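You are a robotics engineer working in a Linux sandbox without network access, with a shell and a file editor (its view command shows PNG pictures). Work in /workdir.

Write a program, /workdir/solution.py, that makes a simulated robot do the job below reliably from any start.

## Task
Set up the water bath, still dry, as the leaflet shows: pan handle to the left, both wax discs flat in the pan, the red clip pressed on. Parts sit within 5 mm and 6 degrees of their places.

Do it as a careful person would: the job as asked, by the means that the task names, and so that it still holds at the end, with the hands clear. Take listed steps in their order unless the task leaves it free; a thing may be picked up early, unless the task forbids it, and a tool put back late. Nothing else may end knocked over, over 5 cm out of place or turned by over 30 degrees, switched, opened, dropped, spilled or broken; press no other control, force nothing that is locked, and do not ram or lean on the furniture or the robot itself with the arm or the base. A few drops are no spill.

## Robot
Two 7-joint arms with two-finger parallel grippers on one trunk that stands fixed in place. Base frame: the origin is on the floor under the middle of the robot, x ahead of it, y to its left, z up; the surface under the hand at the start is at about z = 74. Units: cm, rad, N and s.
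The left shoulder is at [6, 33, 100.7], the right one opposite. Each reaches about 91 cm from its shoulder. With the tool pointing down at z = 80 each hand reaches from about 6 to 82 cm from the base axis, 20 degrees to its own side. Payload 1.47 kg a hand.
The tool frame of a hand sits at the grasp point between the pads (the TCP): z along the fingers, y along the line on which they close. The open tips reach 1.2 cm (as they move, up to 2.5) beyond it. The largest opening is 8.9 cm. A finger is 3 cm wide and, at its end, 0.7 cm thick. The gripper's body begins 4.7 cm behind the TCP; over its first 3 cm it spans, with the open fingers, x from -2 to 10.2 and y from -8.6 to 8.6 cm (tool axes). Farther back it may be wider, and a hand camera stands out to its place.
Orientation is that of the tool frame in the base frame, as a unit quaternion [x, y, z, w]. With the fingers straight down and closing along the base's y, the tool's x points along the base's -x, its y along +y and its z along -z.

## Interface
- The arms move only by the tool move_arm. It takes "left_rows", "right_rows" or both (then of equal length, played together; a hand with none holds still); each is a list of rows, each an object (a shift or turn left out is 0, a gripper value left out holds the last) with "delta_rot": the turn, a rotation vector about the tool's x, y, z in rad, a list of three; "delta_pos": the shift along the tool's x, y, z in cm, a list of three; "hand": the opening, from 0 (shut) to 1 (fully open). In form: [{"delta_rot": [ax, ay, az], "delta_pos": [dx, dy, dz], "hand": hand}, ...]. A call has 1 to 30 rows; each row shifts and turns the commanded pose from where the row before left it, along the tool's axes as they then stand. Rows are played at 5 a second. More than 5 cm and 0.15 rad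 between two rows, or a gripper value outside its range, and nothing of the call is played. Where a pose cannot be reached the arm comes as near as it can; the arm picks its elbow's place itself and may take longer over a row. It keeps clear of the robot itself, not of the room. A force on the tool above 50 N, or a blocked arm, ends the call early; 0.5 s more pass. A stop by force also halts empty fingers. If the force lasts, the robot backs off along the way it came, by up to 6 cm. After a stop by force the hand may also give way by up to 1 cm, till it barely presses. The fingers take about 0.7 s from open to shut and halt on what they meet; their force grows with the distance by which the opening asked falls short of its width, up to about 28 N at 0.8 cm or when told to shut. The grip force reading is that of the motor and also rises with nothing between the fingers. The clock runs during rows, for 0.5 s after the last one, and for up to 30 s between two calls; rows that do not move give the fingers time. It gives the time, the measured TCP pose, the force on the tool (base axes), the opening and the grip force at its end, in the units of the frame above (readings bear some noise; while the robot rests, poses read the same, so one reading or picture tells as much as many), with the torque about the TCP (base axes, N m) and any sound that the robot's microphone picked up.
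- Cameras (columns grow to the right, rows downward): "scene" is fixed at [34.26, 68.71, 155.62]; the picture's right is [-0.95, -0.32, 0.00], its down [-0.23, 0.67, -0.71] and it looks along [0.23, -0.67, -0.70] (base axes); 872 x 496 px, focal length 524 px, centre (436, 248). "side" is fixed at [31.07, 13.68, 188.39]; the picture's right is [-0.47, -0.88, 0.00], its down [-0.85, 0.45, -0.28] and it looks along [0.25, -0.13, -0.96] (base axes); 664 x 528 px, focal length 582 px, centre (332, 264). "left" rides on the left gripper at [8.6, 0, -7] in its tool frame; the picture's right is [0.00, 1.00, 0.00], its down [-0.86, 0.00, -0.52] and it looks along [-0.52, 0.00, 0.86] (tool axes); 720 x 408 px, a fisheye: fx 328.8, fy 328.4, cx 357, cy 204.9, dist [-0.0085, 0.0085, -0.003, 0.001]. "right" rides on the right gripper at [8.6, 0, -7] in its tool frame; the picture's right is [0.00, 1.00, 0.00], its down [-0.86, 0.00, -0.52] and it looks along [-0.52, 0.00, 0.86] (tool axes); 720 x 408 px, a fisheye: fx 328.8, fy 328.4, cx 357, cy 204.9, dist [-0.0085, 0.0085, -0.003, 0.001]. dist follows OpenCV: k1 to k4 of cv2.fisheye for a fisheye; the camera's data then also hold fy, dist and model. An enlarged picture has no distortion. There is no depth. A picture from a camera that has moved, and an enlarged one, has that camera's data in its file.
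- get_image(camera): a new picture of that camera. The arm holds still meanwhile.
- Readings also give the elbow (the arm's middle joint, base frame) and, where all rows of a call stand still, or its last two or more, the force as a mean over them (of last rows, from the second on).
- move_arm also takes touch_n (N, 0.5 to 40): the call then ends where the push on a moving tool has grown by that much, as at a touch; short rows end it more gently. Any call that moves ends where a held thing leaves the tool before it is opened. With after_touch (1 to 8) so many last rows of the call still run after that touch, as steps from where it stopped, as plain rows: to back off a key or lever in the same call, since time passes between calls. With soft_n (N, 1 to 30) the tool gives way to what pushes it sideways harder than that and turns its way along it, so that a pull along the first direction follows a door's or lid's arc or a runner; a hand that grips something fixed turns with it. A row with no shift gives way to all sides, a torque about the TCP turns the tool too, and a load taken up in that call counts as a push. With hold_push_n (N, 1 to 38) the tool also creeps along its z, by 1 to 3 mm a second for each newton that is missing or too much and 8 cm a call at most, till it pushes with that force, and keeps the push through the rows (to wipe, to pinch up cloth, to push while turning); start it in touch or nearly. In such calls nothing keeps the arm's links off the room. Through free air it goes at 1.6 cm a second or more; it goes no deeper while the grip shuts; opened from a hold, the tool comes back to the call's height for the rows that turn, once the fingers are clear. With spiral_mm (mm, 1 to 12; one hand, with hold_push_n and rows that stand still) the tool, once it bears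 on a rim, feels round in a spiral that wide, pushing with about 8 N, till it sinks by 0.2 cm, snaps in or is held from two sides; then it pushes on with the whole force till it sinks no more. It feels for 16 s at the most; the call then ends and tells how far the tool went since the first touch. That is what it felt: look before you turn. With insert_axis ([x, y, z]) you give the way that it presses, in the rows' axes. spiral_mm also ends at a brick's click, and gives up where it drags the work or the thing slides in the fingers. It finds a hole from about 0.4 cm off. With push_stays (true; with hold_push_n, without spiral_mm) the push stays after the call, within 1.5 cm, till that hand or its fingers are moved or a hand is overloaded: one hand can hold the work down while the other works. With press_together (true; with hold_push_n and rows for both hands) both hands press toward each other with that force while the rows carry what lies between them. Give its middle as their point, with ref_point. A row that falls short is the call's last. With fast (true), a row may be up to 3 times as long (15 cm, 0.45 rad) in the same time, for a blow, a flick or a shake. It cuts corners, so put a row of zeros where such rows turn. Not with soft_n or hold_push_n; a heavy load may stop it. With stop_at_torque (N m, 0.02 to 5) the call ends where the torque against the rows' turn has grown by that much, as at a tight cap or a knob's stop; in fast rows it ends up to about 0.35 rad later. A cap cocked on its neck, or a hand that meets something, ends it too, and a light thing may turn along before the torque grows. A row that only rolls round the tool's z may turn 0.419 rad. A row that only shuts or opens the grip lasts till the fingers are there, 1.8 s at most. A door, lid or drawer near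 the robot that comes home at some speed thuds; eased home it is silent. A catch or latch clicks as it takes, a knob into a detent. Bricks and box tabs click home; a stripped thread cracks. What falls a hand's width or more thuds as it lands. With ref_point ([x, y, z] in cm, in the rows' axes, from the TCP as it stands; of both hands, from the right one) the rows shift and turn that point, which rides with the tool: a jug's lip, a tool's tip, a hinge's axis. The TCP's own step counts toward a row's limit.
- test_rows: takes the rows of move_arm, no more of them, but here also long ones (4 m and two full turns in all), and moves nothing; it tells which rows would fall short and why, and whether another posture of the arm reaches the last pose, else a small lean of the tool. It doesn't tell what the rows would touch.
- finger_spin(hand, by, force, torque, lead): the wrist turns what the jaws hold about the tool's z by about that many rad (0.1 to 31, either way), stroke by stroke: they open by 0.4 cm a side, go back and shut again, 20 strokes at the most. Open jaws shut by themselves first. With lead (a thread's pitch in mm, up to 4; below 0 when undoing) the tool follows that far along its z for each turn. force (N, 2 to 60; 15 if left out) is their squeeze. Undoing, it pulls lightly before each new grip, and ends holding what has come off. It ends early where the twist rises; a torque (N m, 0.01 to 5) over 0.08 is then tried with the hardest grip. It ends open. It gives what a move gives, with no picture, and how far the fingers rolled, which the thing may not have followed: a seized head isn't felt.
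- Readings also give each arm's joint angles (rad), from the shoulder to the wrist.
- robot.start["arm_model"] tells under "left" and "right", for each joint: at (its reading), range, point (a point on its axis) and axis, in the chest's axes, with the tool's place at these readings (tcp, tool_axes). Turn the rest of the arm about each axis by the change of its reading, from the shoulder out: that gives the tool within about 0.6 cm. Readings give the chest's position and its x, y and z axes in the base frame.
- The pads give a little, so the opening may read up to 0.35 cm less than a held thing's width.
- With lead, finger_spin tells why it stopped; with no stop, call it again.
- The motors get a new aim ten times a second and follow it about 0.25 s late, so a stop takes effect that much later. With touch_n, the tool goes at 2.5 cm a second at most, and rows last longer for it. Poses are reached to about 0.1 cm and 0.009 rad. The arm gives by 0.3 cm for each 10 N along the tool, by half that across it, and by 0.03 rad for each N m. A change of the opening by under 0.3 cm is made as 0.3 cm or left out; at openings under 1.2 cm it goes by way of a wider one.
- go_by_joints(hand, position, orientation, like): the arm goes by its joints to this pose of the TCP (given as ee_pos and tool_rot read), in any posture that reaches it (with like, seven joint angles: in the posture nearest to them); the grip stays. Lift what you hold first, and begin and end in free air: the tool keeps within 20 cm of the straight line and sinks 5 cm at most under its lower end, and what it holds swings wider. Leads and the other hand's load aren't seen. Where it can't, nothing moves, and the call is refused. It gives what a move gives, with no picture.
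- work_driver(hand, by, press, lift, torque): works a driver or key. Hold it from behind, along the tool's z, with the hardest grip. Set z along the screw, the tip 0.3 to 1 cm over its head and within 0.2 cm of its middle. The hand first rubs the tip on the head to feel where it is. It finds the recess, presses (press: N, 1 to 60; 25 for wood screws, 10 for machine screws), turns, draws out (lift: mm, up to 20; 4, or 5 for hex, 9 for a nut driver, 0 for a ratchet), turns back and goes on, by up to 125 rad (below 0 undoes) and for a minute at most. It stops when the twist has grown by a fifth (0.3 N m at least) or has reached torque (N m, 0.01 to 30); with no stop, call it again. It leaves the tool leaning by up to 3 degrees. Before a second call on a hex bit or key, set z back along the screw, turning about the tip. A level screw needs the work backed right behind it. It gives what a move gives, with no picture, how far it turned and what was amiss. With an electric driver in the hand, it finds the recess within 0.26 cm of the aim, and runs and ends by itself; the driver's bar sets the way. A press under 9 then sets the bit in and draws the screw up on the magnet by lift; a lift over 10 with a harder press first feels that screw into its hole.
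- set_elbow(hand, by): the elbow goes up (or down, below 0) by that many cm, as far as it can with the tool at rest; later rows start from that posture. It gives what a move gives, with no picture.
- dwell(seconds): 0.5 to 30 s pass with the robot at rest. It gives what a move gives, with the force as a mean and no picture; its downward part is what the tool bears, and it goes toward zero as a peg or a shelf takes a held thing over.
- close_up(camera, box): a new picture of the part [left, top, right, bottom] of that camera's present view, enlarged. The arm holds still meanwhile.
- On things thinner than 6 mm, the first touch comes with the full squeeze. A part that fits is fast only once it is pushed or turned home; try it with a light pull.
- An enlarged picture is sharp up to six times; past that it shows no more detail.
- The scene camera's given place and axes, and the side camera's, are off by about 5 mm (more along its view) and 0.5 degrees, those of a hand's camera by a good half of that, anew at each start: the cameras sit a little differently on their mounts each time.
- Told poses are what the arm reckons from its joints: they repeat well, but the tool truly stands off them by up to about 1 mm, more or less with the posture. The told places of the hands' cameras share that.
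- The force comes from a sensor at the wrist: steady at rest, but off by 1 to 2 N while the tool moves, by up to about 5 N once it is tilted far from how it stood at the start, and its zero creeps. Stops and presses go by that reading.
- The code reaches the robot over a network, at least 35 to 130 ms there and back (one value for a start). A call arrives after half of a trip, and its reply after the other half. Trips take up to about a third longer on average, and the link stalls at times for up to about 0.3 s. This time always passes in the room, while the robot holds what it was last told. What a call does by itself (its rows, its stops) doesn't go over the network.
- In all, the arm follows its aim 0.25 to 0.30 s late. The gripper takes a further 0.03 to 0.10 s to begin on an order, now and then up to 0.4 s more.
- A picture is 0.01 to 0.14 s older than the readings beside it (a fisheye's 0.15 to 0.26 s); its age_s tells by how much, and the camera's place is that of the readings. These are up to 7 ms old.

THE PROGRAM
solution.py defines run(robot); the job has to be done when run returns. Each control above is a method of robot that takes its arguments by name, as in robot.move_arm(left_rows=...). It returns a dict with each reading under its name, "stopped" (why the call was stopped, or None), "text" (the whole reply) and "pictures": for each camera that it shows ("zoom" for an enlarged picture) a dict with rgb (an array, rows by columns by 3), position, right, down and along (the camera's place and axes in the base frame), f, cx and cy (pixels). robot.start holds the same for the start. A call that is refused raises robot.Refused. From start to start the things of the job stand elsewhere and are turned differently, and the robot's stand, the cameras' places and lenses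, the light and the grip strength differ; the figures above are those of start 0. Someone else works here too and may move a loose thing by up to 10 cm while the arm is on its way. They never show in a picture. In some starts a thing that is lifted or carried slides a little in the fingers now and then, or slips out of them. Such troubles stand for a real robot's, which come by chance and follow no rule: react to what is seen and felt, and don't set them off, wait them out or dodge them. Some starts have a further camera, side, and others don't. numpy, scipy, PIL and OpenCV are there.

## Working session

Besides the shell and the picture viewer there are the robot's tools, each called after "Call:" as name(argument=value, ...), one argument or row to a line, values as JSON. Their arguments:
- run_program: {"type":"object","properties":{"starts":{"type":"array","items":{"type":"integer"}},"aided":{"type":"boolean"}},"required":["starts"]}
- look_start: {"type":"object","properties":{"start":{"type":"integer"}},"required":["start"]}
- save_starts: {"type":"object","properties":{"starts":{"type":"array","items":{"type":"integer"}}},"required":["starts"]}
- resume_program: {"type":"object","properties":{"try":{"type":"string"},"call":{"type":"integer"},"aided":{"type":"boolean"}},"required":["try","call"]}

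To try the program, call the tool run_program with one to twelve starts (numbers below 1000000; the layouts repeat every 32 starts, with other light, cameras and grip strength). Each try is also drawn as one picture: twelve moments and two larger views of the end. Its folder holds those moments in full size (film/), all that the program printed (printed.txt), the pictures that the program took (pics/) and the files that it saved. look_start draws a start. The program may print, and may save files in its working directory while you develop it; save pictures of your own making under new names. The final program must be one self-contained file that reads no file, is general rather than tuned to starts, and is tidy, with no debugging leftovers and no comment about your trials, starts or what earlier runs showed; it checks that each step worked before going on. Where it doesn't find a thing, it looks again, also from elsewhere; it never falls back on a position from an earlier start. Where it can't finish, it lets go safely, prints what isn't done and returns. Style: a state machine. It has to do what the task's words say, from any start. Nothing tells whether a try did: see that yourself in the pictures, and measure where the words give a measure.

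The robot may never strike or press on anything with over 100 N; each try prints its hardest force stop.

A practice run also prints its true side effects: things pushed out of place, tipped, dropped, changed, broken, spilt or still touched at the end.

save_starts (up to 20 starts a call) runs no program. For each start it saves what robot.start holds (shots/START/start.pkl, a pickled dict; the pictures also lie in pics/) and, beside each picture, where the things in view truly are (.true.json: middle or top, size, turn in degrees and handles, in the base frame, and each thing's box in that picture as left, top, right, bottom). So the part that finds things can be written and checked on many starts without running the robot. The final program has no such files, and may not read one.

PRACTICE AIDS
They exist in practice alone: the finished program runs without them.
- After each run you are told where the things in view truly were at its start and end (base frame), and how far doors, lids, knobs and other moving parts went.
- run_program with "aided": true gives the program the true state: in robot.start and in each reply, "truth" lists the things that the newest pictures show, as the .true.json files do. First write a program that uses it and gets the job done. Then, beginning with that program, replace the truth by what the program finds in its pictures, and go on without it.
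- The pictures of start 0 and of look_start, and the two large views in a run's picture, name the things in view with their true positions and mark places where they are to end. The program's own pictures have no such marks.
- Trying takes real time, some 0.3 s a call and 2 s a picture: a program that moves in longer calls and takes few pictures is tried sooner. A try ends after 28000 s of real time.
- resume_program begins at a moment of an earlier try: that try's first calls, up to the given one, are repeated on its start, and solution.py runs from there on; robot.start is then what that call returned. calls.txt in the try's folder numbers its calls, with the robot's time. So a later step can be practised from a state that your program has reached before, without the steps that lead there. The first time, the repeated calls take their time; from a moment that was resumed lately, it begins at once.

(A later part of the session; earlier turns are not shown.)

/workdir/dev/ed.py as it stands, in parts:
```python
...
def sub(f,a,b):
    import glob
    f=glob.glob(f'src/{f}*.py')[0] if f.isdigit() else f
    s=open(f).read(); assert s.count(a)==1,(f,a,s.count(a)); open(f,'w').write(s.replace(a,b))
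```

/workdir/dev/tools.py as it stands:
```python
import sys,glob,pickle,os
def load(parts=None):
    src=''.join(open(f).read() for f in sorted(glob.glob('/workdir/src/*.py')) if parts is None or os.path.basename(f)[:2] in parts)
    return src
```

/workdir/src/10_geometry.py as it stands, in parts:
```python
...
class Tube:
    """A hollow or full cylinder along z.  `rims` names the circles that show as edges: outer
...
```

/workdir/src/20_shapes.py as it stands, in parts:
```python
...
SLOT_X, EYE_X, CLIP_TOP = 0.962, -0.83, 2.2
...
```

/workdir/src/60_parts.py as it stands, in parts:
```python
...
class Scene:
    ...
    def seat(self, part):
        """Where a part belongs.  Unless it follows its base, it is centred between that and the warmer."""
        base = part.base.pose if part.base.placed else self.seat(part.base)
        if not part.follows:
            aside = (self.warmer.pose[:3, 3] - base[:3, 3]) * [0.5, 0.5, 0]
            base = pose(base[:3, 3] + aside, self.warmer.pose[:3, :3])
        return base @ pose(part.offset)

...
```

```bash
cd /workdir; cat dev/b.py dev/s.py dev/ed.py dev/off.py; ls shots | head -40; ls runs/028_start5 | head -40
```

```text
# usage: b.py "{opts}" [extra files]   |  b.py final
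import sys; sys.path.insert(0,'/workdir/dev')
from tools import load
s=load()
if sys.argv[1:]!=['final']:
    s+=open('/workdir/dev/h.py').read().replace('__OPT__',sys.argv[1] if len(sys.argv)>1 else '{}')
    for f in sys.argv[2:]: s+='\n'+open(f).read()
open('/workdir/solution.py','w').write(s); compile(s,'solution.py','exec')
# short digest of dev.txt:  s.py RUN [RUN..]
import sys,glob,re
for pat in sys.argv[1:]:
  for f in sorted(glob.glob(f'/workdir/runs/{pat}*/dev.txt'),key=lambda f:int(re.search(r'start(\d+)',f)[1])):
    out=[]; name=''
    for l in open(f):
        l=l.rstrip()
        if l.startswith('#'):
            w=l.split(); name=' '.join(w[5:])[:5].strip()
            if w[4] in('RECOVER','ADJUST'): out.append(f'{w[0]}{w[4][:3]}')
        elif l.startswith('  err'):
            v=re.findall(r'\[([^\]]*)\]',l)[1].split(); out.append(f'{name}:{float(v[0]):.2f}/{float(v[1]):.1f}')
        elif l.startswith('  plan False'): out.append(f'via({name})')
        elif l.startswith('  !!'): out.append('!!'+l[5:].split(' [(')[0][:110])
        elif l.startswith('  leaf'):
            if 'leaf False' in l or 'False_' in l or not l.endswith('[]'): out.append('SURVEY?'+l[:13]+l[l.rindex('['):])
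        elif l.startswith('  *'): out.append(l[3:])
        elif l.startswith('end'): out.append(l)
        elif 'Traceback' in l: out.append('CRASH')
    print(f.split('/')[-2],' '.join(out))
import os
os.chdir('/workdir')
def sub(f,a,b):
    import glob
    f=glob.glob(f'src/{f}*.py')[0] if f.isdigit() else f
    s=open(f).read(); assert s.count(a)==1,(f,a,s.count(a)); open(f,'w').write(s.replace(a,b))
from lib import *
from types import SimpleNamespace as NS
_h=open('/workdir/dev/h.py').read()
exec(_h[_h.index('def snap'):_h.index('def staged')])
def load_job(f):
    d=pickle.load(open(f,'rb')); job=Job(NS(start=d['start'],Refused=Exception)); restore(job,d)
    for a in job.worker.arms:
        q=a.chain.solve([a.aim])[0][0]
        a.reading=dict(a.reading,**{a.side+'_ee_pos':a.aim[:3,3],a.side+'_tool_rot':Rotation.from_matrix(a.aim[:3,:3]).as_quat(),a.side+'_joint angles':q})
    return job
def load_views(f):
    d=pickle.load(open(f,'rb'))
    d['V']=[View(v,v['camera'],[(fingers_shape(d['gap']),v['tool'])]) for v in d['views']]
    return d
0
1
10
11
2
3
4
5
6
7
8
9
calls.txt
dev.txt
film
film.png
joints.txt
p0.jpg
p1.jpg
p15.jpg
p18.jpg
p2.jpg
p3.jpg
p4.jpg
p5.jpg
p6.jpg
pics
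printed.txt
solution.py
v511_meas_therm.jpg
v513_glan_clip.jpg
```

```bash
cd /workdir; cat dev/h.py; cat runs/028_start5/dev.txt | cut -c1-220 | tail -40; cat shots/0/pics/*scene*.true.json | head -c 3000; ls shots/0 shots/0/pics
```

```text
# ---- development harness
import pickle,time as _t,os,traceback
np.set_printoptions(precision=2,suppress=True,linewidth=170)
OPT=__OPT__
_log=open('dev.txt','w'); _jl=open('joints.txt','w')
def D(*a): print(*a,file=_log,flush=True)
def vec(T): return np.r_[T[:3,3],rotvec(T[:3,:3])/DEG]
class Rec:
    def __init__(s,r): s._r=r; s.start=r.start; s.Refused=r.Refused; s.n=0; s.clock=0; s.truth=None; s.views=[]
    def __getattr__(s,n):
        f=getattr(s._r,n)
        def g(**k):
            r=f(**k); s.n+=1; s.clock=r.get('clock',s.clock)
            if r.get('truth'): s.truth=r['truth']
            if n in('move_arm','go_by_joints'):
                side='left' if 'left_rows' in k or k.get('hand')=='left' else 'right'; print(s.n,side,*r[side+'_ee_pos'],*r[side+'_tool_rot'],*r[side+'_joint angles'],*r[side+'_elbow'],r[side+'_finger_gap'],*r[side+'_contact_force'],file=_jl,flush=True)
            snd=[l for l in r['text'].split('\n') if l.startswith('heard')]
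            if r.get('stopped') or snd:
                side='left' if 'left_rows' in k else 'right'
                D(f'   #{s.n} {n} stop:',(r.get('stopped') or '').replace('the force on the tool changed by as much as was asked; the commanded pose now lies on the row\'s line, as far along as the tool got','touch'),snd,np.array(r.get(side+'_contact_force',[])))
            return r
        return g
_fit=fit_shape; FITS=[]
def fit_shape(shape,start,views,others=(),*a,**k):
    f=_fit(shape,start,views,others,*a,**k); FITS.append((shape,start,views,others,f)); del FITS[:-40]; return f
def overlay(v,shape,T,others,out=420):
    px=project_edges(shape.edges[visible_edges(shape,T,v,others)],T,v)[1]; k=out/max(v.size)
    im=np.clip(cv2.resize(v.rgb,None,fx=k,fy=k,interpolation=cv2.INTER_AREA)*1.3,0,255).astype(np.uint8)
    for u in (px+.5)*k-.5: cv2.circle(im,(int(u[0]*16),int(u[1]*16)),12,(0,255,0),-1,cv2.LINE_AA,4)
    c=np.zeros((out,out,3),np.uint8); c[:im.shape[0],:im.shape[1]]=im[:out,:out]; return c[:,:,::-1]
def traced(cls,name):
    f=getattr(cls,name)
    def g(self,*a,**k):
        global DEPTH
        if not DEPTH: FITS.clear()
        DEPTH+=1; part=a[0] if a and name!='measure_grip' else self.held; before=part.pose; grip=self.grip
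        try: return f(self,*a,**k)
        finally:
            DEPTH-=1; mine=[x for x in FITS if x[0] is part.shape]; n=ROBOT.n
            if mine:
                sh,st,vs,oth,ft=min(mine,key=lambda x:separation(x[4].pose,part.pose)[0]) if part.pose is not before else max(mine,key=lambda x:x[4].score)
                ch=vec(inverse(grip.tool)@self.grip.tool) if name=='measure_grip' else np.r_[part.pose[:3,3]-before[:3,3],rotvec(part.pose[:3,:3]@before[:3,:3].T)/DEG]
                D(f'  #{n} {name} {part.name}',round(float(ft.score),2),np.array(ft.scores),ft.count,'d',ch,'at',part.pose[:3,3],f'tilt {tilt(ft.pose)/DEG:.1f} hd {heading(part.pose)/DEG:.1f}')
                cv2.imwrite(f'v{n:03d}_{name[:4]}_{part.name[:5].strip()}.jpg',np.hstack([overlay(v,sh,ft.pose,oth) for v in vs]))
                if OPT.get('views'): pickle.dump(dict(part=part.name,start=st,pose=ft.pose,views=[dict(rgb=v.rgb,f=v.f,cx=v.centre[0]+.5,cy=v.centre[1]+.5,camera=v.camera,tool=v.covers[0][1]) for v in vs],gap=self.arm.gap,scene=snap(JOB)),open(f'v{n:03d}_{name[:4]}_{part.name[:5].strip()}.pkl','wb'))
    setattr(cls,name,g)
DEPTH=0
for _n in('inspect','glance','measure_grip'): traced(Worker,_n)
_fp=Worker.find_parts
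def find_parts(self,views):
    before=snap(JOB); r=_fp(self,views)
    if not r: pickle.dump(dict(views=[dict(rgb=v.rgb,f=v.f,cx=v.centre[0]+.5,cy=v.centre[1]+.5,camera=v.camera,tool=v.covers[0][1]) for v in views],gap=FULL_GAP,scene=before,start=START),open(f'survey{ROBOT.n:03d}.pkl','wb'))
    return r
Worker.find_parts=find_parts
def snap(job):
    w,sc=job.worker,job.scene; allp=[sc.warmer]+sc.parts
    ix=lambda p:None if p is None else allp.index(p)
    H=lambda h:h and (h.arm.side,h.grasp.tool,h.grasp.width,h.place,h.gap,h.standoff,h.cost)
    return dict(parts=[(p.pose,p.placed) for p in allp],leaf=sc.leaflet and (sc.leaflet[0] is LEAFLET,sc.leaflet[1]),part=ix(job.part),held=ix(w.held),grip=w.grip and (w.grip.tool,w.grip.width),
      arm=w.arm and w.arm.side,arms=[(a.aim,a.camera_error,a.calibrated) for a in w.arms],move=job.move and (H(job.move.pick),H(job.move.put)),put=H(job.put),to_seat=job.to_seat,snapped=job.snapped,foreseen=[ix(p) for p in job.foreseen])
def restore(job,d):
    w,sc=job.worker,job.scene; allp=[sc.warmer]+sc.parts; A={a.side:a for a in w.arms}
    P=lambda i:None if i is None else allp[i]
    H=lambda h:h and Hold(A[h[0]],Grasp(h[1],h[2]),*h[3:])
    for p,(T,pl) in zip(allp,d['parts']): p.pose,p.placed=T,pl
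    sc.leaflet=d['leaf'] and (LEAFLET if d['leaf'][0] else LEAFLET_ROOM,d['leaf'][1]); job.part=P(d['part']); w.held=P(d['held']); w.grip=d['grip'] and Grasp(*d['grip'])
    w.arm=A.get(d['arm']); job.move=d['move'] and Move(*map(H,d['move'])); job.put=H(d['put']); job.to_seat=d['to_seat']; job.snapped=d.get('snapped',False); job.foreseen={P(i) for i in d['foreseen']}
    for a,x in zip(w.arms,d['arms']): a.aim,a.camera_error,a.calibrated=x
def hdesc(h): return f"{h.arm.side[0]} w{h.grasp.width} g{h.gap:.1f} c{h.cost:.1f} sl{angle_between(h.tool[:3,2],-EZ)/DEG:.0f} at{h.tool[:3,3]} cam{np.arctan2(h.tool[1,0],h.tool[0,0])/DEG:.0f}"
def staged(state):
    f=getattr(Job,state.name.lower())
    def g(self):
        pickle.dump(dict(snap(self),state=state.name,start=START),open(f's{ROBOT.n:03d}_{state.name}.pkl','wb'))
        D(f'#{ROBOT.n} t{ROBOT.clock:.0f} w{_t.time()-T0:.0f} cpu{_t.process_time():.0f} {state.name} {self.part.name if self.part else ""}')
        if OPT.get('until')==(state.name,self.part and self.part.name): return State.END
        try: r=f(self)
        except Exception as e: D('  !!',repr(e),[(a.joints,a.aim[:3,3]) for a in self.worker.arms if a is self.worker.arm]); raise
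        if state is State.PLAN and self.move: D('  plan',self.to_seat,round(self.move.cost,1),hdesc(self.move.pick),'->',hdesc(self.move.put))
        if state is State.SURVEY: D('  leaf',self.scene.leaflet[0] is LEAFLET,'cal',[(a.calibrated,vec(a.camera_error)) for a in self.worker.arms],[p.name for p in self.scene.parts if p.pose is None])
        if state is State.CHECK and r is not State.PLAN: D('  err',(inverse(self.scene.seat(self.part))@self.part.pose)[:3,3],np.array(self.part.errors(self.scene.seat(self.part)))/[1,DEG])
        if state is State.FINISH: D('  * FINAL',*[f"{p.name[:3]}:{p.errors(self.scene.seat(p))[0]:.2f}/{p.errors(self.scene.seat(p))[1]/DEG:.1f}" if p.placed else p.name[:3]+':NO' for p in self.scene.parts])
        return r
    setattr(Job,state.name.lower(),g)
def run(robot):
    global ROBOT,JOB,START,T0
    T0=_t.time(); ROBOT=Rec(robot); state=State.START
    d=OPT.get('resume') and pickle.load(open(OPT['resume'],'rb'))
    START=d['start'] if d else dict({k:v for k,v in robot.start.items() if k not in('pictures','truth')},pictures={s:dict(robot.start['pictures'][s],rgb=np.zeros(robot.start['pictures'][s]['rgb'].shape[:2]+(0,))) for s in('left','right')})
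    ROBOT.start=START; JOB=Job(ROBOT)
    if d:
        ROBOT.n=int(os.path.basename(OPT['resume'])[1:].split('_')[0]); restore(JOB,d); state=State[OPT.get('state',d['state'])]
        r=robot.start if 'left_ee_pos' in robot.start else ROBOT.dwell(seconds=.5)
        for a in JOB.worker.arms: a.reading=r
    globals().update(OPT.get('set',{}))
    for s in State:
        if s is not State.END: staged(s)
    if 'setup' in globals(): setup(JOB)
    try: (experiment(JOB) if 'experiment' in globals() else JOB.run(state))
    except Exception: D(traceback.format_exc()); print(traceback.format_exc()[-600:])
    D(f'end #{ROBOT.n} t{ROBOT.clock:.0f} w{_t.time()-T0:.0f}')
   #469 move_arm stop: stopped in row 9 (left hand): touch [] [-0.6 -1.8  1. ]
  * (0, 0) rel [0.01 0.07 6.76] F [-0.6 -1.8  1. ] stopped in row 9 (le
  * (0, -0.12) rel [-0.03 -0.21  6.06] F [-0.3 -0.6  0. ] 
   #479 move_arm stop: stopped in row 9 (left hand): touch [] [-0.6 -0.2 -0.2]
  * (0, -0.5) rel [-0.01 -0.57  6.86] F [-0.6 -0.2 -0.2] stopped in row 9 (le
   #484 move_arm stop: stopped in row 11 (left hand): touch [] [-0.7 -0.7 -0.2]
  * (0, -0.38) rel [ 0.   -0.48  6.74] F [-0.7 -0.7 -0.2] stopped in row 11 (l
  * (0, -0.25) rel [ 0.01 -0.31  6.07] F [-0.4 -0.8 -0.1] 
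  * (-0.1, -0.25) rel [-0.15 -0.43  6.06] F [ 0.  -0.3  0.3] 
   #499 move_arm stop: stopped in row 10 (left hand): touch [] [-0.8 -1.1 -0.3]
  * (0.1, -0.25) rel [ 0.06 -0.45  6.72] F [-0.8 -1.1 -0.3] stopped in row 10 (l
   #504 move_arm stop: stopped in row 12 (left hand): touch [] [-0.6 -2.   1. ]
  * 5 rel [ 0.04 -0.05  6.79] F [-0.6 -2.   1. ] stopped in row 12 (l
  * 8 rel [0.02 0.   5.51] F [-0.5 -1.5  0.5] 
  #511 measure_grip thermometer 0.82 [0.82] 127 d [ 0.03 -0.01 -0.03  0.01 -0.05 -0.01] at [ 63.27  -0.21 100.16] tilt 0.3 hd -102.9
  #513 glance clip 0.71 [0.71] 201 d [ 0.16 -0.03  0.   -0.   -0.    0.  ] at [63.35 -0.92 91.8 ] tilt 0.0 hd -88.1
end #513 t884 w101
{"time_s": 0.0, "things": [{"name": "enamel pot", "centre": [67.9, 28.0, 78.3], "size": [14.5, 17.6, 6.0], "yaw": 167.0, "tilt": 0, "foot_top_z": [75.3, 81.3], "box": [285, 326, 374, 417]}, {"name": "trivet", "centre": [50.5, 28.6, 76.1], "size": [10.4, 11.6, 1.6], "yaw": 93.0, "tilt": 0, "foot_top_z": [75.3, 76.9], "box": [400, 375, 466, 441]}, {"name": "steam collar", "centre": [71.1, -41.2, 76.7], "size": [15.2, 15.2, 2.9], "yaw": -77.0, "tilt": 0, "foot_top_z": [75.3, 78.2], "box": [412, 141, 469, 175]}, {"name": "melting pan", "centre": [53.5, -40.2, 80.4], "size": [19.3, 9.0, 10.2], "yaw": -83.0, "tilt": 0, "foot_top_z": [75.3, 85.5], "handles": [[52.9, -35.1, 83.1]], "box": [491, 120, 527, 174]}, {"name": "wax disc", "centre": [49.2, 10.5, 76.1], "size": [5.2, 5.2, 1.6], "yaw": -114.0, "tilt": 0, "foot_top_z": [75.3, 76.9], "box": [450, 315, 478, 342]}, {"name": "wax disc", "centre": [62.2, 10.4, 76.1], "size": [5.2, 5.2, 1.6], "yaw": 8.0, "tilt": 0, "foot_top_z": [75.3, 76.9], "box": [386, 298, 414, 323]}, {"name": "dial thermometer", "centre": [54.1, -20.8, 77.2], "size": [3.8, 3.8, 8.8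], "yaw": 48.0, "tilt": 90, "foot_top_z": [75.3, 79.1], "box": [466, 198, 493, 227]}, {"name": "thermometer clip", "centre": [62.6, -22.7, 76.4], "size": [3.3, 2.4, 2.2], "yaw": -18.0, "tilt": 0, "foot_top_z": [75.3, 77.5], "box": [441, 197, 457, 211]}, {"name": "wax warmer", "centre": [62.4, -7.0, 78.2], "size": [15.0, 16.2, 5.8], "yaw": -90.0, "tilt": 0, "foot_top_z": [75.3, 81.1], "box": [381, 210, 471, 281]}, {"name": "yellow work board", "centre": [62.0, -7.0, 76.9], "size": [76.0, 32.0, 5.8], "yaw": -90.0, "tilt": 0, "foot_top_z": [74.0, 79.8], "box": [275, 150, 536, 436]}]}shots/0:
pics
start.pkl

shots/0/pics:
000_left.json
000_left.png
000_left.true.json
000_right.json
000_right.png
000_right.true.json
000_scene.json
000_scene.png
000_scene.true.json
000_side.json
000_side.png
000_side.true.json
```

View /workdir/start0/pics/000_scene.png

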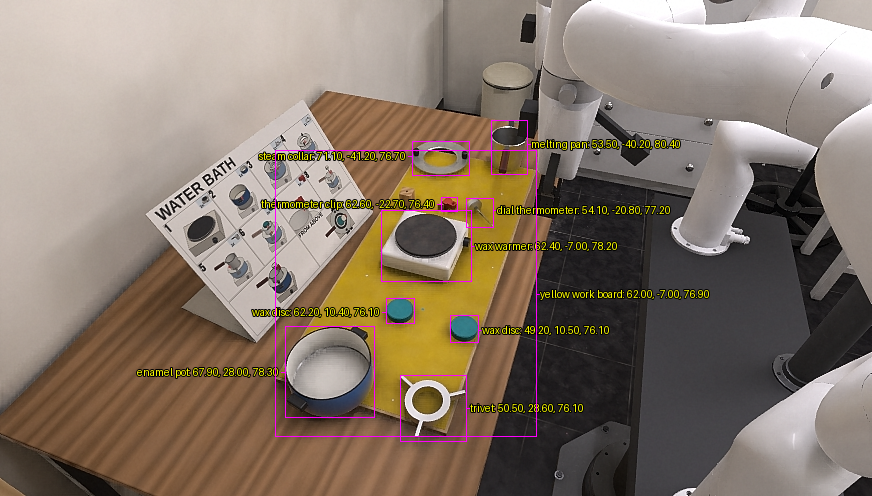

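```bash
cd /workdir; ls -t tmp | head -60; ls pics | head; ls runs/027_start5 | grep -v jpg | head -30; cat runs/027_start5/dev.txt | cut -c1-200 | head -60
```

```text
m.png
src_bak1
s317_CHOOSE.pkl
a.png
worlds.pkl
leaf.png
m_x.png
ba1.pkl
m_held.png
m_fingright.png
m_grip.png
m_fingleft.png
m_fingrightz.png
m_fingleftz.png
m_under.png
m_heldz.png
ba0.pkl
m_block.png
m_trivet.png
m_pot.png
m_pan.png
m_clip.png
m_tab.png
m_disc.png
m_warmer.png
m_thermo.png
m_collar.png
m_side1.png
m_side0.png
m_scene1.png
m_scene0.png
calls.txt
dev.txt
film
film.png
joints.txt
pics
printed.txt
s450_PICK.pkl
s450_PLAN.pkl
s461_CARRY.pkl
s467_PLACE.pkl
s486_FINISH.pkl
solution.py
v454_glan_therm.pkl
v461_meas_therm.pkl
v464_meas_therm.pkl
v466_glan_clip.pkl
#450 t0 w0 cpu1 PLAN thermometer
  plan True 1.7 l w3.78 g5.4 c0.4 sl45 at[65.17 20.59 78.63] cam-113 -> l w3.78 g4.5 c0.4 sl45 at[63.09  1.33 95.73] cam92
#450 t0 w1 cpu1 PICK thermometer
  #454 glance thermometer 0.83 [0.83] 161 d [-0.04  0.02 -0.   -0.   -0.   -0.05] at [64.6  19.61 77.26] tilt 90.1 hd -25.3
  #461 measure_grip thermometer 0.85 [0.85] 140 d [ 0.07 -0.01  0.04 -0.28  0.87  0.28] at [66.54 23.38 81.35] tilt 89.3 hd -21.3
#461 t815 w15 cpu2 CARRY thermometer
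  #464 measure_grip thermometer 0.81 [0.81] 141 d [ 0.07  0.05 -0.06  0.15 -0.   -0.15] at [ 63.24  -0.19 103.1 ] tilt 0.4 hd -102.9
  #466 glance clip 0.84 [0.84] 206 d [ 0.02 -0.03  0.    0.   -0.   -0.  ] at [63.19 -0.9  91.8 ] tilt 0.0 hd -88.1
#467 t826 w29 cpu3 PLACE thermometer
   #468 move_arm stop: stopped in row 18 (left hand): touch [] [-0.8 -1.2 -0.3]
   #471 move_arm stop: stopped in row 7 (left hand): touch [] [-0.6 -1.1 -0.4]
   #474 move_arm stop: stopped in row 8 (left hand): touch [] [-0.8 -0.9  0.3]
   #477 move_arm stop: stopped in row 9 (left hand): touch [] [-0.2 -1.1  0.6]
   #480 move_arm stop: stopped in row 12 (left hand): touch [] [-0.2 -0.8  0.6]
   #483 move_arm stop: stopped in row 15 (left hand): touch [] [-0.6 -0.9 -0.3]
  !! Trouble('the thermometer catches on its way down') [(array([0.25, 0.41, 0.06, 1.49, 0.8 , 1.11, 1.58]), array([ 63.11,   0.98, 104.26]))]
#486 t854 w67 cpu3 FINISH thermometer
   #491 move_arm stop: stopped in row 12 (left hand): touch [] [-0.7 -0.9  0.6]
  * FINAL pot:0.13/2.5 tri:0.18/0.0 col:0.09/0.0 pan:0.13/1.7 low:0.24/0.0 upp:0.21/0.0 cli:0.06/0.3 the:NO
end #494 t877 w91
```

View /workdir/tmp/leaf.png

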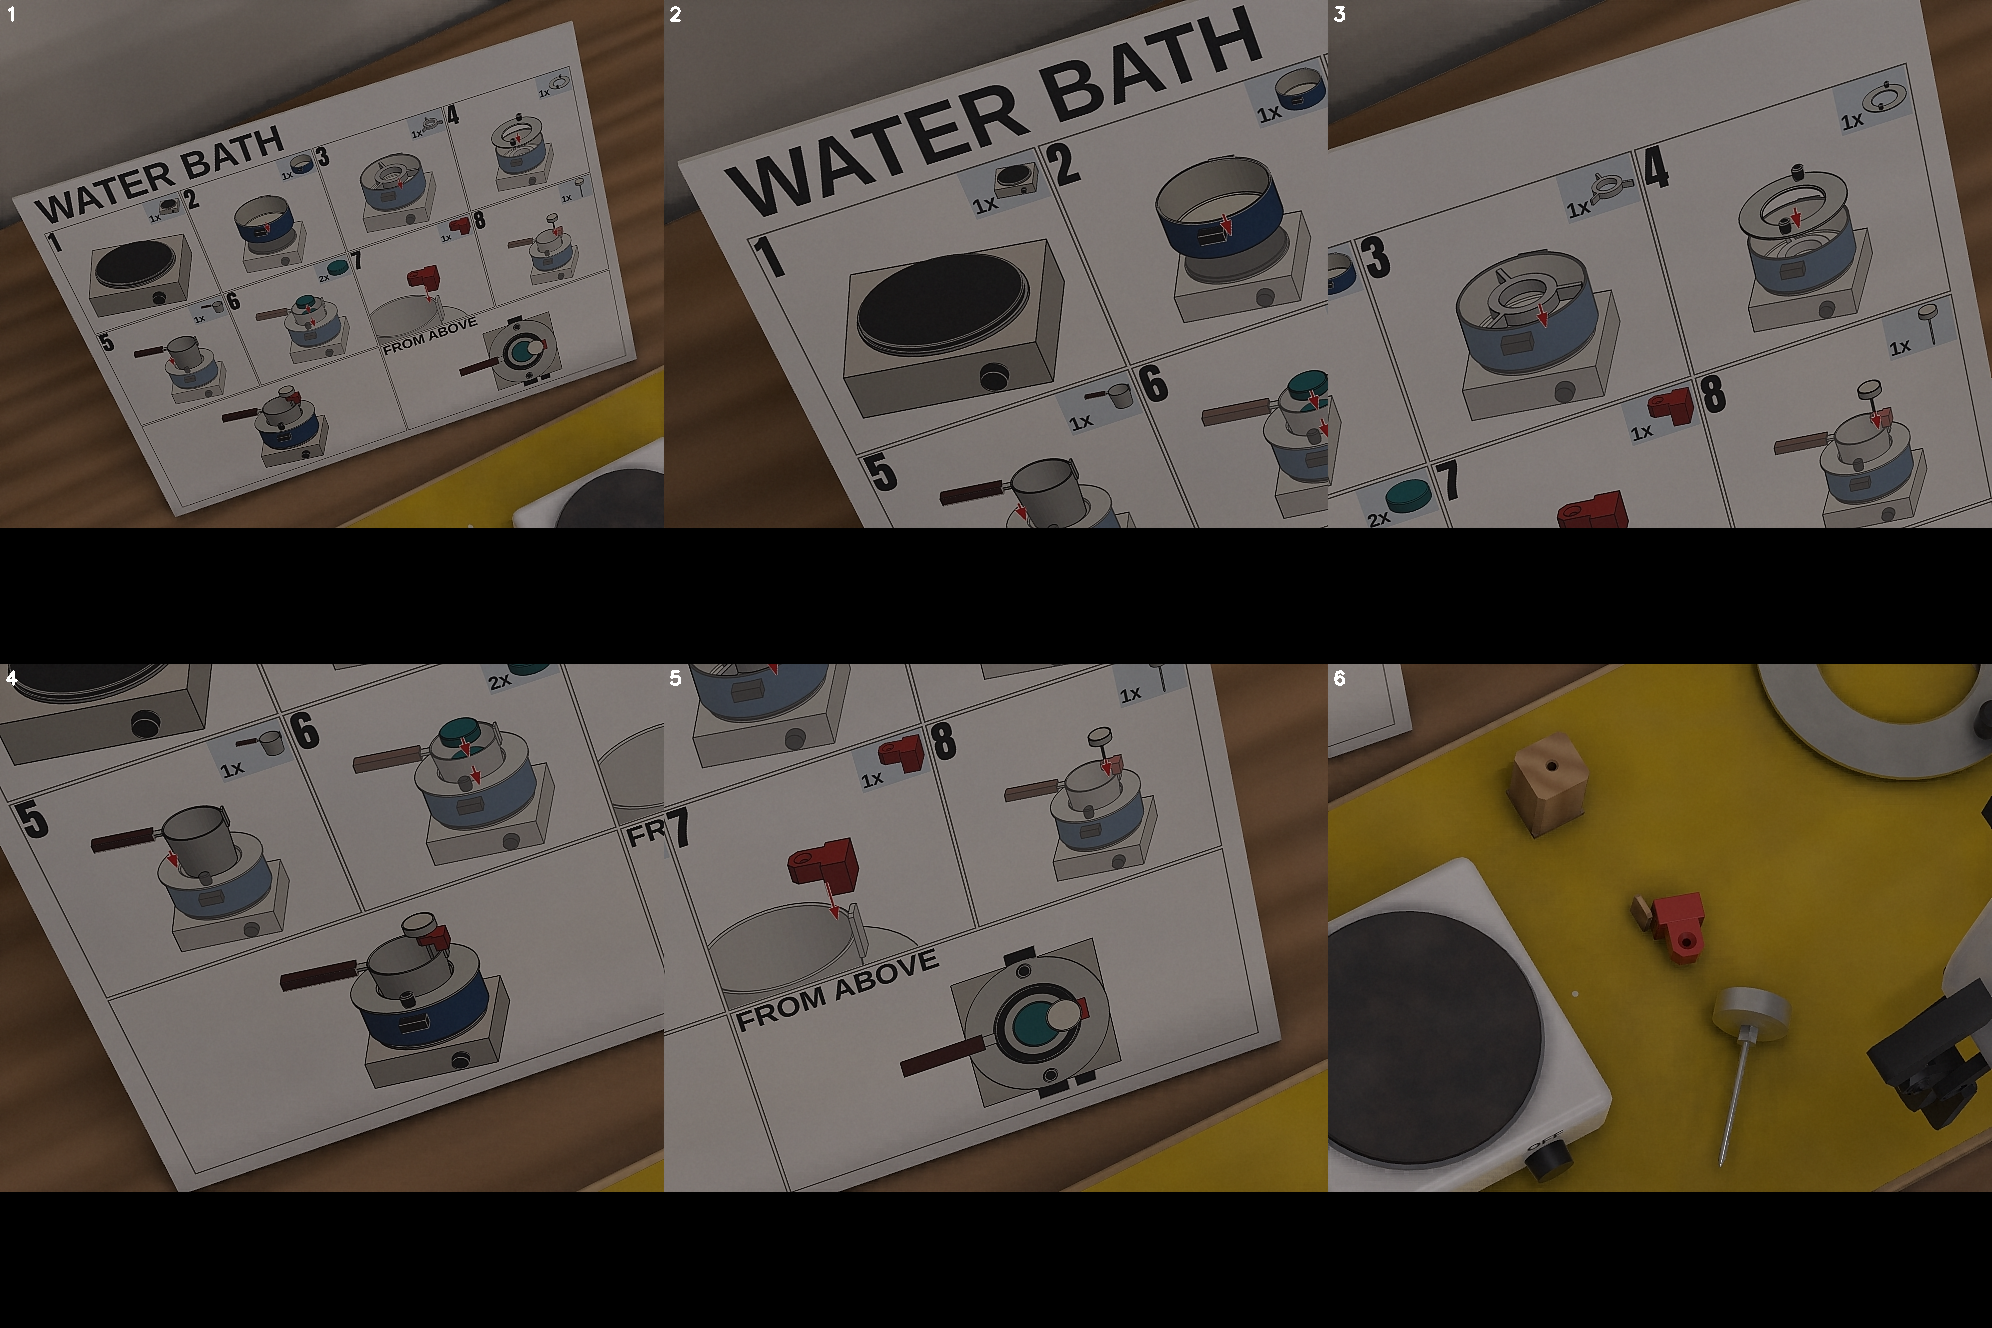

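View /workdir/runs/028_start5/v511_meas_therm.jpg

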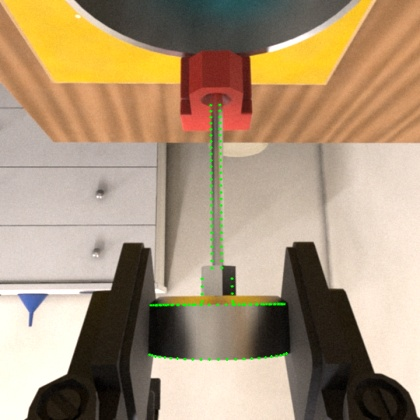

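```bash
cd /workdir; python3 - <<'E'
import sys; sys.path.insert(0,'dev')
from ed import sub
sub('60','''    On its way down it is clear of the rest `hover` above its seat, has `play` to the sides, and
    can no longer miss from `guided` above it.  It is let go at one of the heights `falls`."""''','''    On its way down it is clear of the rest `hover` above its seat, has `play` to the sides, which
    the camera may misjudge by `doubt`, and can no longer miss from `guided` above its seat.  It is
    let go at one of the heights `falls`."""''')
sub('60','''    play: tuple = (0.15, 0.15)
''','''    play: tuple = (0.15, 0.15)
    doubt: tuple = (0.15, 0.15)
''')
sub('60','''                        play=(0.25, 0.25))''','''                        play=(0.25, 0.25), doubt=(0.25, 0.25))''')
sub('60','''play=(0.025, 0.15), guided=1.1)''','''play=(0.025, 0.15), doubt=(0.1, 0.15), guided=1.1)''')
sub('60','''play=(0.3, 0.3), guided=4.0)''','''play=(0.12, 0.12),
                                doubt=(0.22, 0.22), guided=4.0)''')
sub('80','''        doubt, steps = np.maximum(part.play, 0.1), np.linspace(-3, 3, 61)''','''        doubt, steps = np.array(part.doubt), np.linspace(-3, 3, 61)''')
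E
python3 dev/b.py "{'views':1,'resume':'/workdir/runs/027_start5/s467_PLACE.pkl','set':{'MOST_TROUBLES':1}}"
```

```text
(no output)
```

Call:
resume_program(
  try="027_start5",
  call=467,
)

```text
start 5: the program ran to its end; ended at 915 s after 51 calls; force stops 0; side effects: none; picture: runs/029_start5/film.png
truly, at the start (base frame, cm): enamel pot middle [74.2, 39.9, 78.3], turned 16.0 degrees; trivet middle [46.6, 29.1, 76.1], turned -133.0 degrees; steam collar middle [69.0, -30.9, 76.7], turned -111.0 degrees; melting pan middle [52.5, -22.2, 80.4], turned -90.0 degrees; wax disc middle [51.3, 15.3, 76.1], turned -179.0 degrees; wax disc middle [72.2, 16.8, 76.1], turned -158.0 degrees; dial thermometer middle [63.5, 16.6, 77.2], turned 155.0 degrees; thermometer clip middle [54.8, -9.2, 76.4], turned -159.0 degrees; wax warmer middle [62.4, 3.0, 78.2], turned -90.0 degrees
truly, at the end (base frame, cm): enamel pot middle [63.1, 3.0, 84.1], turned 90.0 degrees; trivet middle [64.3, 3.6, 82.3], turned 30.0 degrees; steam collar middle [63.1, 3.0, 87.8], turned -90.0 degrees; melting pan middle [62.9, 7.8, 88.2], turned -89.0 degrees; wax disc middle [63.2, 3.2, 84.3], turned -53.0 degrees; wax disc middle [62.8, 2.9, 85.9], turned 40.0 degrees; dial thermometer middle [63.0, 0.2, 91.7], turned -9.0 degrees; thermometer clip middle [63.0, -0.7, 92.8], turned -89.0 degrees
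The water bath is set up.
```

```bash
cd /workdir; cat runs/029_start5/dev.txt | cut -c1-200; ls runs/029_start5/*.jpg
```

```text
#467 t0 w0 cpu0 PLACE thermometer
   #468 move_arm stop: stopped in row 18 (left hand): touch [] [-0.8 -1.2 -0.3]
   #471 move_arm stop: stopped in row 5 (left hand): touch [] [-0.4 -1.1  0.2]
   #475 move_arm stop: stopped in row 30 (left hand): touch [] [-0.7 -1.2  0.6]
#478 t852 w48 cpu1 CHECK thermometer
  #484 inspect thermometer 0.75 [0.8  0.72] 215 d [0.07 0.17 0.37 0.22 0.02 0.  ] at [63.08  0.09 94.98] tilt 0.0 hd -103.3
  err [-0.16 -0.08  0.37] [0.41 0.  ]
#484 t860 w55 cpu1 CHOOSE thermometer
#484 t860 w55 cpu1 REVIEW thermometer
  #491 inspect collar 0.9 [0.89 0.91] 312 d [ 0.    0.01  0.02  0.   -0.   -0.06] at [63.15  2.93 86.42] tilt 0.0 hd 89.9
  #497 inspect pan 0.68 [0.66 0.7 ] 686 d [-0.06  0.08  0.01  0.    0.   -0.66] at [63.02  2.91 83.15] tilt 0.0 hd -89.0
  #503 inspect upper wax disc 0.84 [0.85 0.82] 230 d [-0.07  0.09 -0.06  0.    0.   -0.  ] at [62.89  2.84 85.13] tilt 0.0 hd 30.3
  #509 inspect thermometer 0.77 [0.72 0.82] 210 d [-0.   -0.01  0.03 -0.   -0.    0.  ] at [63.07  0.08 95.01] tilt 0.0 hd -103.3
#509 t900 w85 cpu4 CHOOSE thermometer
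#509 t900 w85 cpu4 CHECK thermometer
  #515 inspect thermometer 0.77 [0.8  0.74] 209 d [-0.    0.   -0.02  0.   -0.    0.  ] at [63.07  0.08 94.99] tilt 0.0 hd -103.3
  err [-0.15 -0.09  0.39] [0.43 0.  ]
#515 t907 w90 cpu5 CHOOSE thermometer
#515 t907 w90 cpu5 FINISH thermometer
  * FINAL pot:0.13/2.5 tri:0.18/0.0 col:0.10/0.0 pan:0.09/1.1 low:0.25/0.0 upp:0.17/0.0 cli:0.17/1.0 the:0.43/0.0
end #518 t915 w95
runs/029_start5/v484_insp_therm.jpg
runs/029_start5/v491_insp_colla.jpg
runs/029_start5/v497_insp_pan.jpg
runs/029_start5/v503_insp_upper.jpg
runs/029_start5/v509_insp_therm.jpg
runs/029_start5/v515_insp_therm.jpg
```

View /workdir/runs/029_start5/film.png

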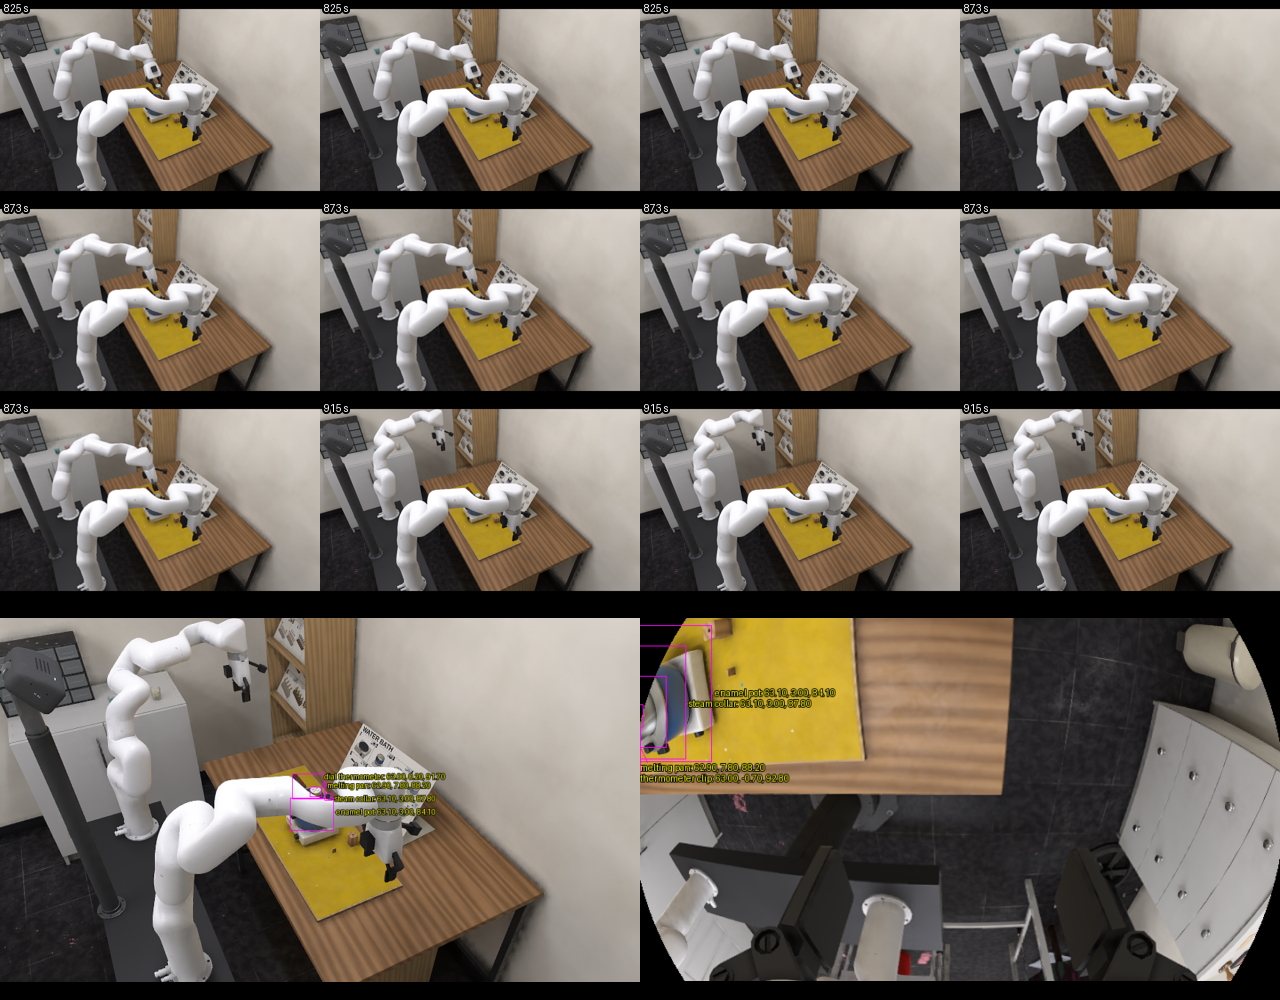

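```bash
cd /workdir; ls runs/029_start5/pics | tail; python3 - <<'E'
import cv2,glob,numpy as np
fs=sorted(glob.glob('runs/029_start5/pics/*.png'))
ims=[cv2.resize(cv2.imread(f),(500,500)) for f in fs[-12:]]
print(len(fs),[f.split('/')[-1] for f in fs[-12:]])
sel=[ims[i] for i in (0,1,2,4,5,7)]
cv2.imwrite('tmp/a.png',np.vstack([np.hstack(sel[:3]),np.hstack(sel[3:])]))
E
```

```text
559_zoom.json
559_zoom.png
562_zoom.json
562_zoom.png
565_zoom.json
565_zoom.png
568_zoom.json
568_zoom.png
571_zoom.json
571_zoom.png
12 ['536_zoom.png', '539_zoom.png', '542_zoom.png', '547_zoom.png', '550_zoom.png', '553_zoom.png', '556_zoom.png', '559_zoom.png', '562_zoom.png', '565_zoom.png', '568_zoom.png', '571_zoom.png']
```

View /workdir/tmp/a.png

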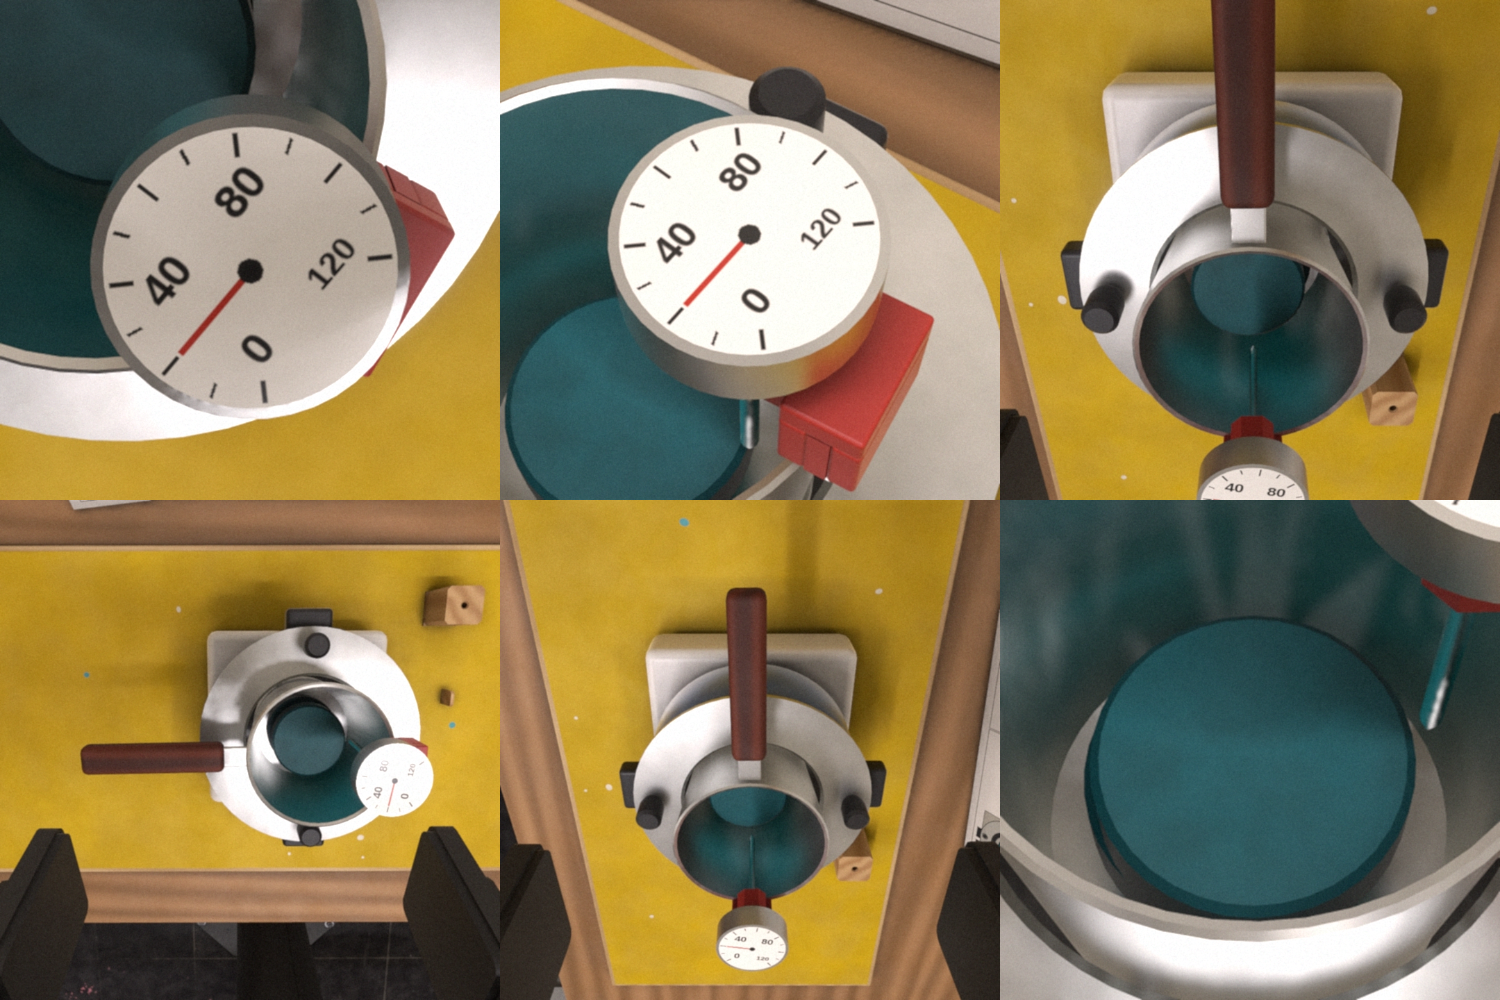

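```bash
cd /workdir; python3 - <<'E'
import sys; sys.path.insert(0,'dev')
from ed import sub
sub('20','Tube(0, 0.42, -0.8, 0.02, rims="")','Tube(0, 0.42, -1.0, 0.02, rims="")')
sub('60','(EYE_X, 0, 2.8), follows=True, hover=8.6','(EYE_X, 0, CLIP_TOP + 1.0), follows=True, hover=8.0')
E
python3 dev/b.py "{'views':1,'set':{'MOST_TROUBLES':4}}"
```

```text
(no output)
```

Call:
run_program(
  starts=[0,1,2,3],
)

```text
start 0: the program ran to its end; ended at 838 s after 463 calls; force stops 0; side effects: none; picture: runs/030_start0/film.png
truly, at the start (base frame, cm): enamel pot middle [67.9, 28.0, 78.3], turned 167.0 degrees; trivet middle [50.5, 28.6, 76.1], turned 93.0 degrees; steam collar middle [71.1, -41.2, 76.7], turned -77.0 degrees; melting pan middle [53.5, -40.2, 80.4], turned -83.0 degrees; wax disc middle [49.2, 10.5, 76.1], turned -114.0 degrees; wax disc middle [62.2, 10.4, 76.1], turned 8.0 degrees; dial thermometer middle [54.1, -20.8, 77.2], turned 48.0 degrees; thermometer clip middle [62.6, -22.7, 76.4], turned -18.0 degrees; wax warmer middle [62.4, -7.0, 78.2], turned -90.0 degrees; yellow work board middle [62.0, -7.0, 76.9], turned -90.0 degrees
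truly, at the end (base frame, cm): enamel pot middle [63.0, -7.1, 84.1], turned 90.0 degrees; trivet middle [61.7, -6.2, 82.3], turned 150.0 degrees; steam collar middle [62.9, -7.0, 87.8], turned -90.0 degrees; melting pan middle [62.9, -2.3, 88.2], turned -90.0 degrees; wax disc middle [62.7, -7.7, 85.9], turned 103.0 degrees; wax disc middle [62.8, -6.9, 84.3], turned 12.0 degrees; dial thermometer middle [62.9, -10.1, 91.7], turned -171.0 degrees; thermometer clip middle [62.9, -10.9, 92.8], turned -90.0 degrees
carry: the left arm stopped: stopped in row 5 (left hand): the held thing left the tool; the commanded pose is now the measured one
Not done: the upper wax disc is not within its tolerance

start 1: the program ran to its end; ended at 1098 s after 613 calls; force stops 0; side effects: none; picture: runs/030_start1/film.png
truly, at the start (base frame, cm): enamel pot middle [73.2, 42.2, 78.3], turned 148.0 degrees; trivet middle [51.7, 42.1, 76.1], turned 29.0 degrees; steam collar middle [73.2, -27.1, 76.7], turned -65.0 degrees; melting pan middle [52.5, -17.2, 80.4], turned -90.0 degrees; wax disc middle [55.7, 24.9, 76.1], turned -4.0 degrees; wax disc middle [63.0, 22.5, 76.1], turned -90.0 degrees; dial thermometer middle [74.0, 17.9, 77.2], turned -12.0 degrees; thermometer clip middle [74.7, -9.8, 76.4], turned 177.0 degrees; wax warmer middle [62.4, 8.0, 78.2], turned -90.0 degrees; yellow work board middle [62.0, 8.0, 76.9], turned -90.0 degrees
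truly, at the end (base frame, cm): enamel pot middle [63.1, 7.9, 84.1], turned 90.0 degrees; trivet middle [64.4, 8.6, 82.3], turned 28.0 degrees; steam collar middle [63.3, 7.8, 87.8], turned -89.0 degrees; melting pan middle [63.5, 12.5, 88.2], turned -94.0 degrees; wax disc middle [63.0, 7.7, 84.3], turned -128.0 degrees; wax disc middle [63.0, 7.6, 85.9], turned 87.0 degrees; dial thermometer middle [73.6, 18.0, 77.2], turned -12.0 degrees; thermometer clip middle [62.8, 4.0, 92.9], turned -93.0 degrees
pick: the fingers missed the clip
press: the clip did not snap on
choose: the clip is not in sight
choose: the clip is not in sight
Not done: the clip is not in place; the thermometer is not in place

start 2: the program ran to its end; ended at 37 s after 29 calls; force stops 0; side effects: none; picture: runs/030_start2/film.png
truly, at the start (base frame, cm): enamel pot middle [73.2, 41.7, 78.3], turned 170.0 degrees; trivet middle [54.0, 41.3, 76.1], turned -140.0 degrees; steam collar middle [77.2, -25.5, 76.7], turned -151.0 degrees; melting pan middle [55.0, -22.5, 80.4], turned 7.0 degrees; wax disc middle [51.3, 9.8, 76.1], turned -71.0 degrees; wax disc middle [59.9, 22.9, 76.1], turned 3.0 degrees; dial thermometer middle [74.5, 27.0, 77.2], turned 53.0 degrees; thermometer clip middle [65.2, -5.2, 76.4], turned 17.0 degrees; wax warmer middle [67.4, 8.0, 78.2], turned -90.0 degrees; yellow work board middle [67.0, 8.0, 76.9], turned -90.0 degrees
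truly, at the end (base frame, cm): enamel pot middle [73.2, 41.7, 78.3], turned 170.0 degrees; trivet middle [54.0, 41.3, 76.1], turned -140.0 degrees; steam collar middle [77.2, -25.5, 76.7], turned -151.0 degrees; melting pan middle [55.0, -22.5, 80.4], turned 7.0 degrees; wax disc middle [51.3, 9.8, 76.1], turned -71.0 degrees; wax disc middle [59.9, 22.9, 76.1], turned 3.0 degrees; dial thermometer middle [74.5, 27.0, 77.2], turned 53.0 degrees; thermometer clip middle [65.2, -5.2, 76.4], turned 17.0 degrees; wax warmer middle [67.4, 8.0, 78.2], turned -90.0 degrees
(LEAFLET_LOOKS, views, [(evidence, [scene.table_level])], [], SLIDING)
  File "solution.py", line 786, in search
    for T in candidates(looks, evidence, grounds, stances, 4) if stances else ():
             ^^^^^^^^^^^^^^^^^^^^^^^^^^^^^^^^^^^^^^^^^^^^^^^^^^^^^^^^^^^^^^^^^^^
  File "solution.py", line 760, in candidates
    score = evidence.sweep(template, z)
  File "solution.py", line 698, in sweep
    part += float(weight) * self.slice(level)[channel, max(y, 0):h + min(y, 0), max(x, 0):w + min(x, 0)]
ValueError: operands could not be broadcast together with shapes (437,60) (437,0) (437,60)

start 3: the program ran to its end; ended at 923 s after 499 calls; force stops 0; side effects: none; picture: runs/030_start3/film.png
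truly, at the start (base frame, cm): enamel pot middle [75.9, 37.0, 78.3], turned -147.0 degrees; trivet middle [50.0, 41.1, 76.1], turned 138.0 degrees; steam collar middle [69.2, -33.6, 76.7], turned -180.0 degrees; melting pan middle [49.4, -25.5, 80.4], turned 17.0 degrees; wax disc middle [52.3, 16.8, 76.1], turned -63.0 degrees; wax disc middle [72.1, 16.9, 76.1], turned -61.0 degrees; dial thermometer middle [48.8, 0.2, 77.2], turned 91.0 degrees; thermometer clip middle [54.8, -7.9, 76.4], turned 7.0 degrees; wax warmer middle [62.4, 3.0, 78.2], turned -90.0 degrees; yellow work board middle [62.0, 3.0, 76.9], turned -90.0 degrees
truly, at the end (base frame, cm): enamel pot middle [63.0, 3.2, 84.1], turned 90.0 degrees; trivet middle [61.6, 3.9, 82.3], turned 150.0 degrees; steam collar middle [62.9, 3.0, 87.8], turned -90.0 degrees; melting pan middle [63.1, 8.0, 88.2], turned -91.0 degrees; wax disc middle [63.2, 2.5, 85.9], turned -22.0 degrees; wax disc middle [63.1, 3.2, 84.3], turned 34.0 degrees; dial thermometer middle [63.0, 0.4, 91.7], turned -25.0 degrees; thermometer clip middle [63.0, -0.5, 92.8], turned -91.0 degrees
pick: the lower wax disc is not where it was
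Not done: the upper wax disc is not within its tolerance
```

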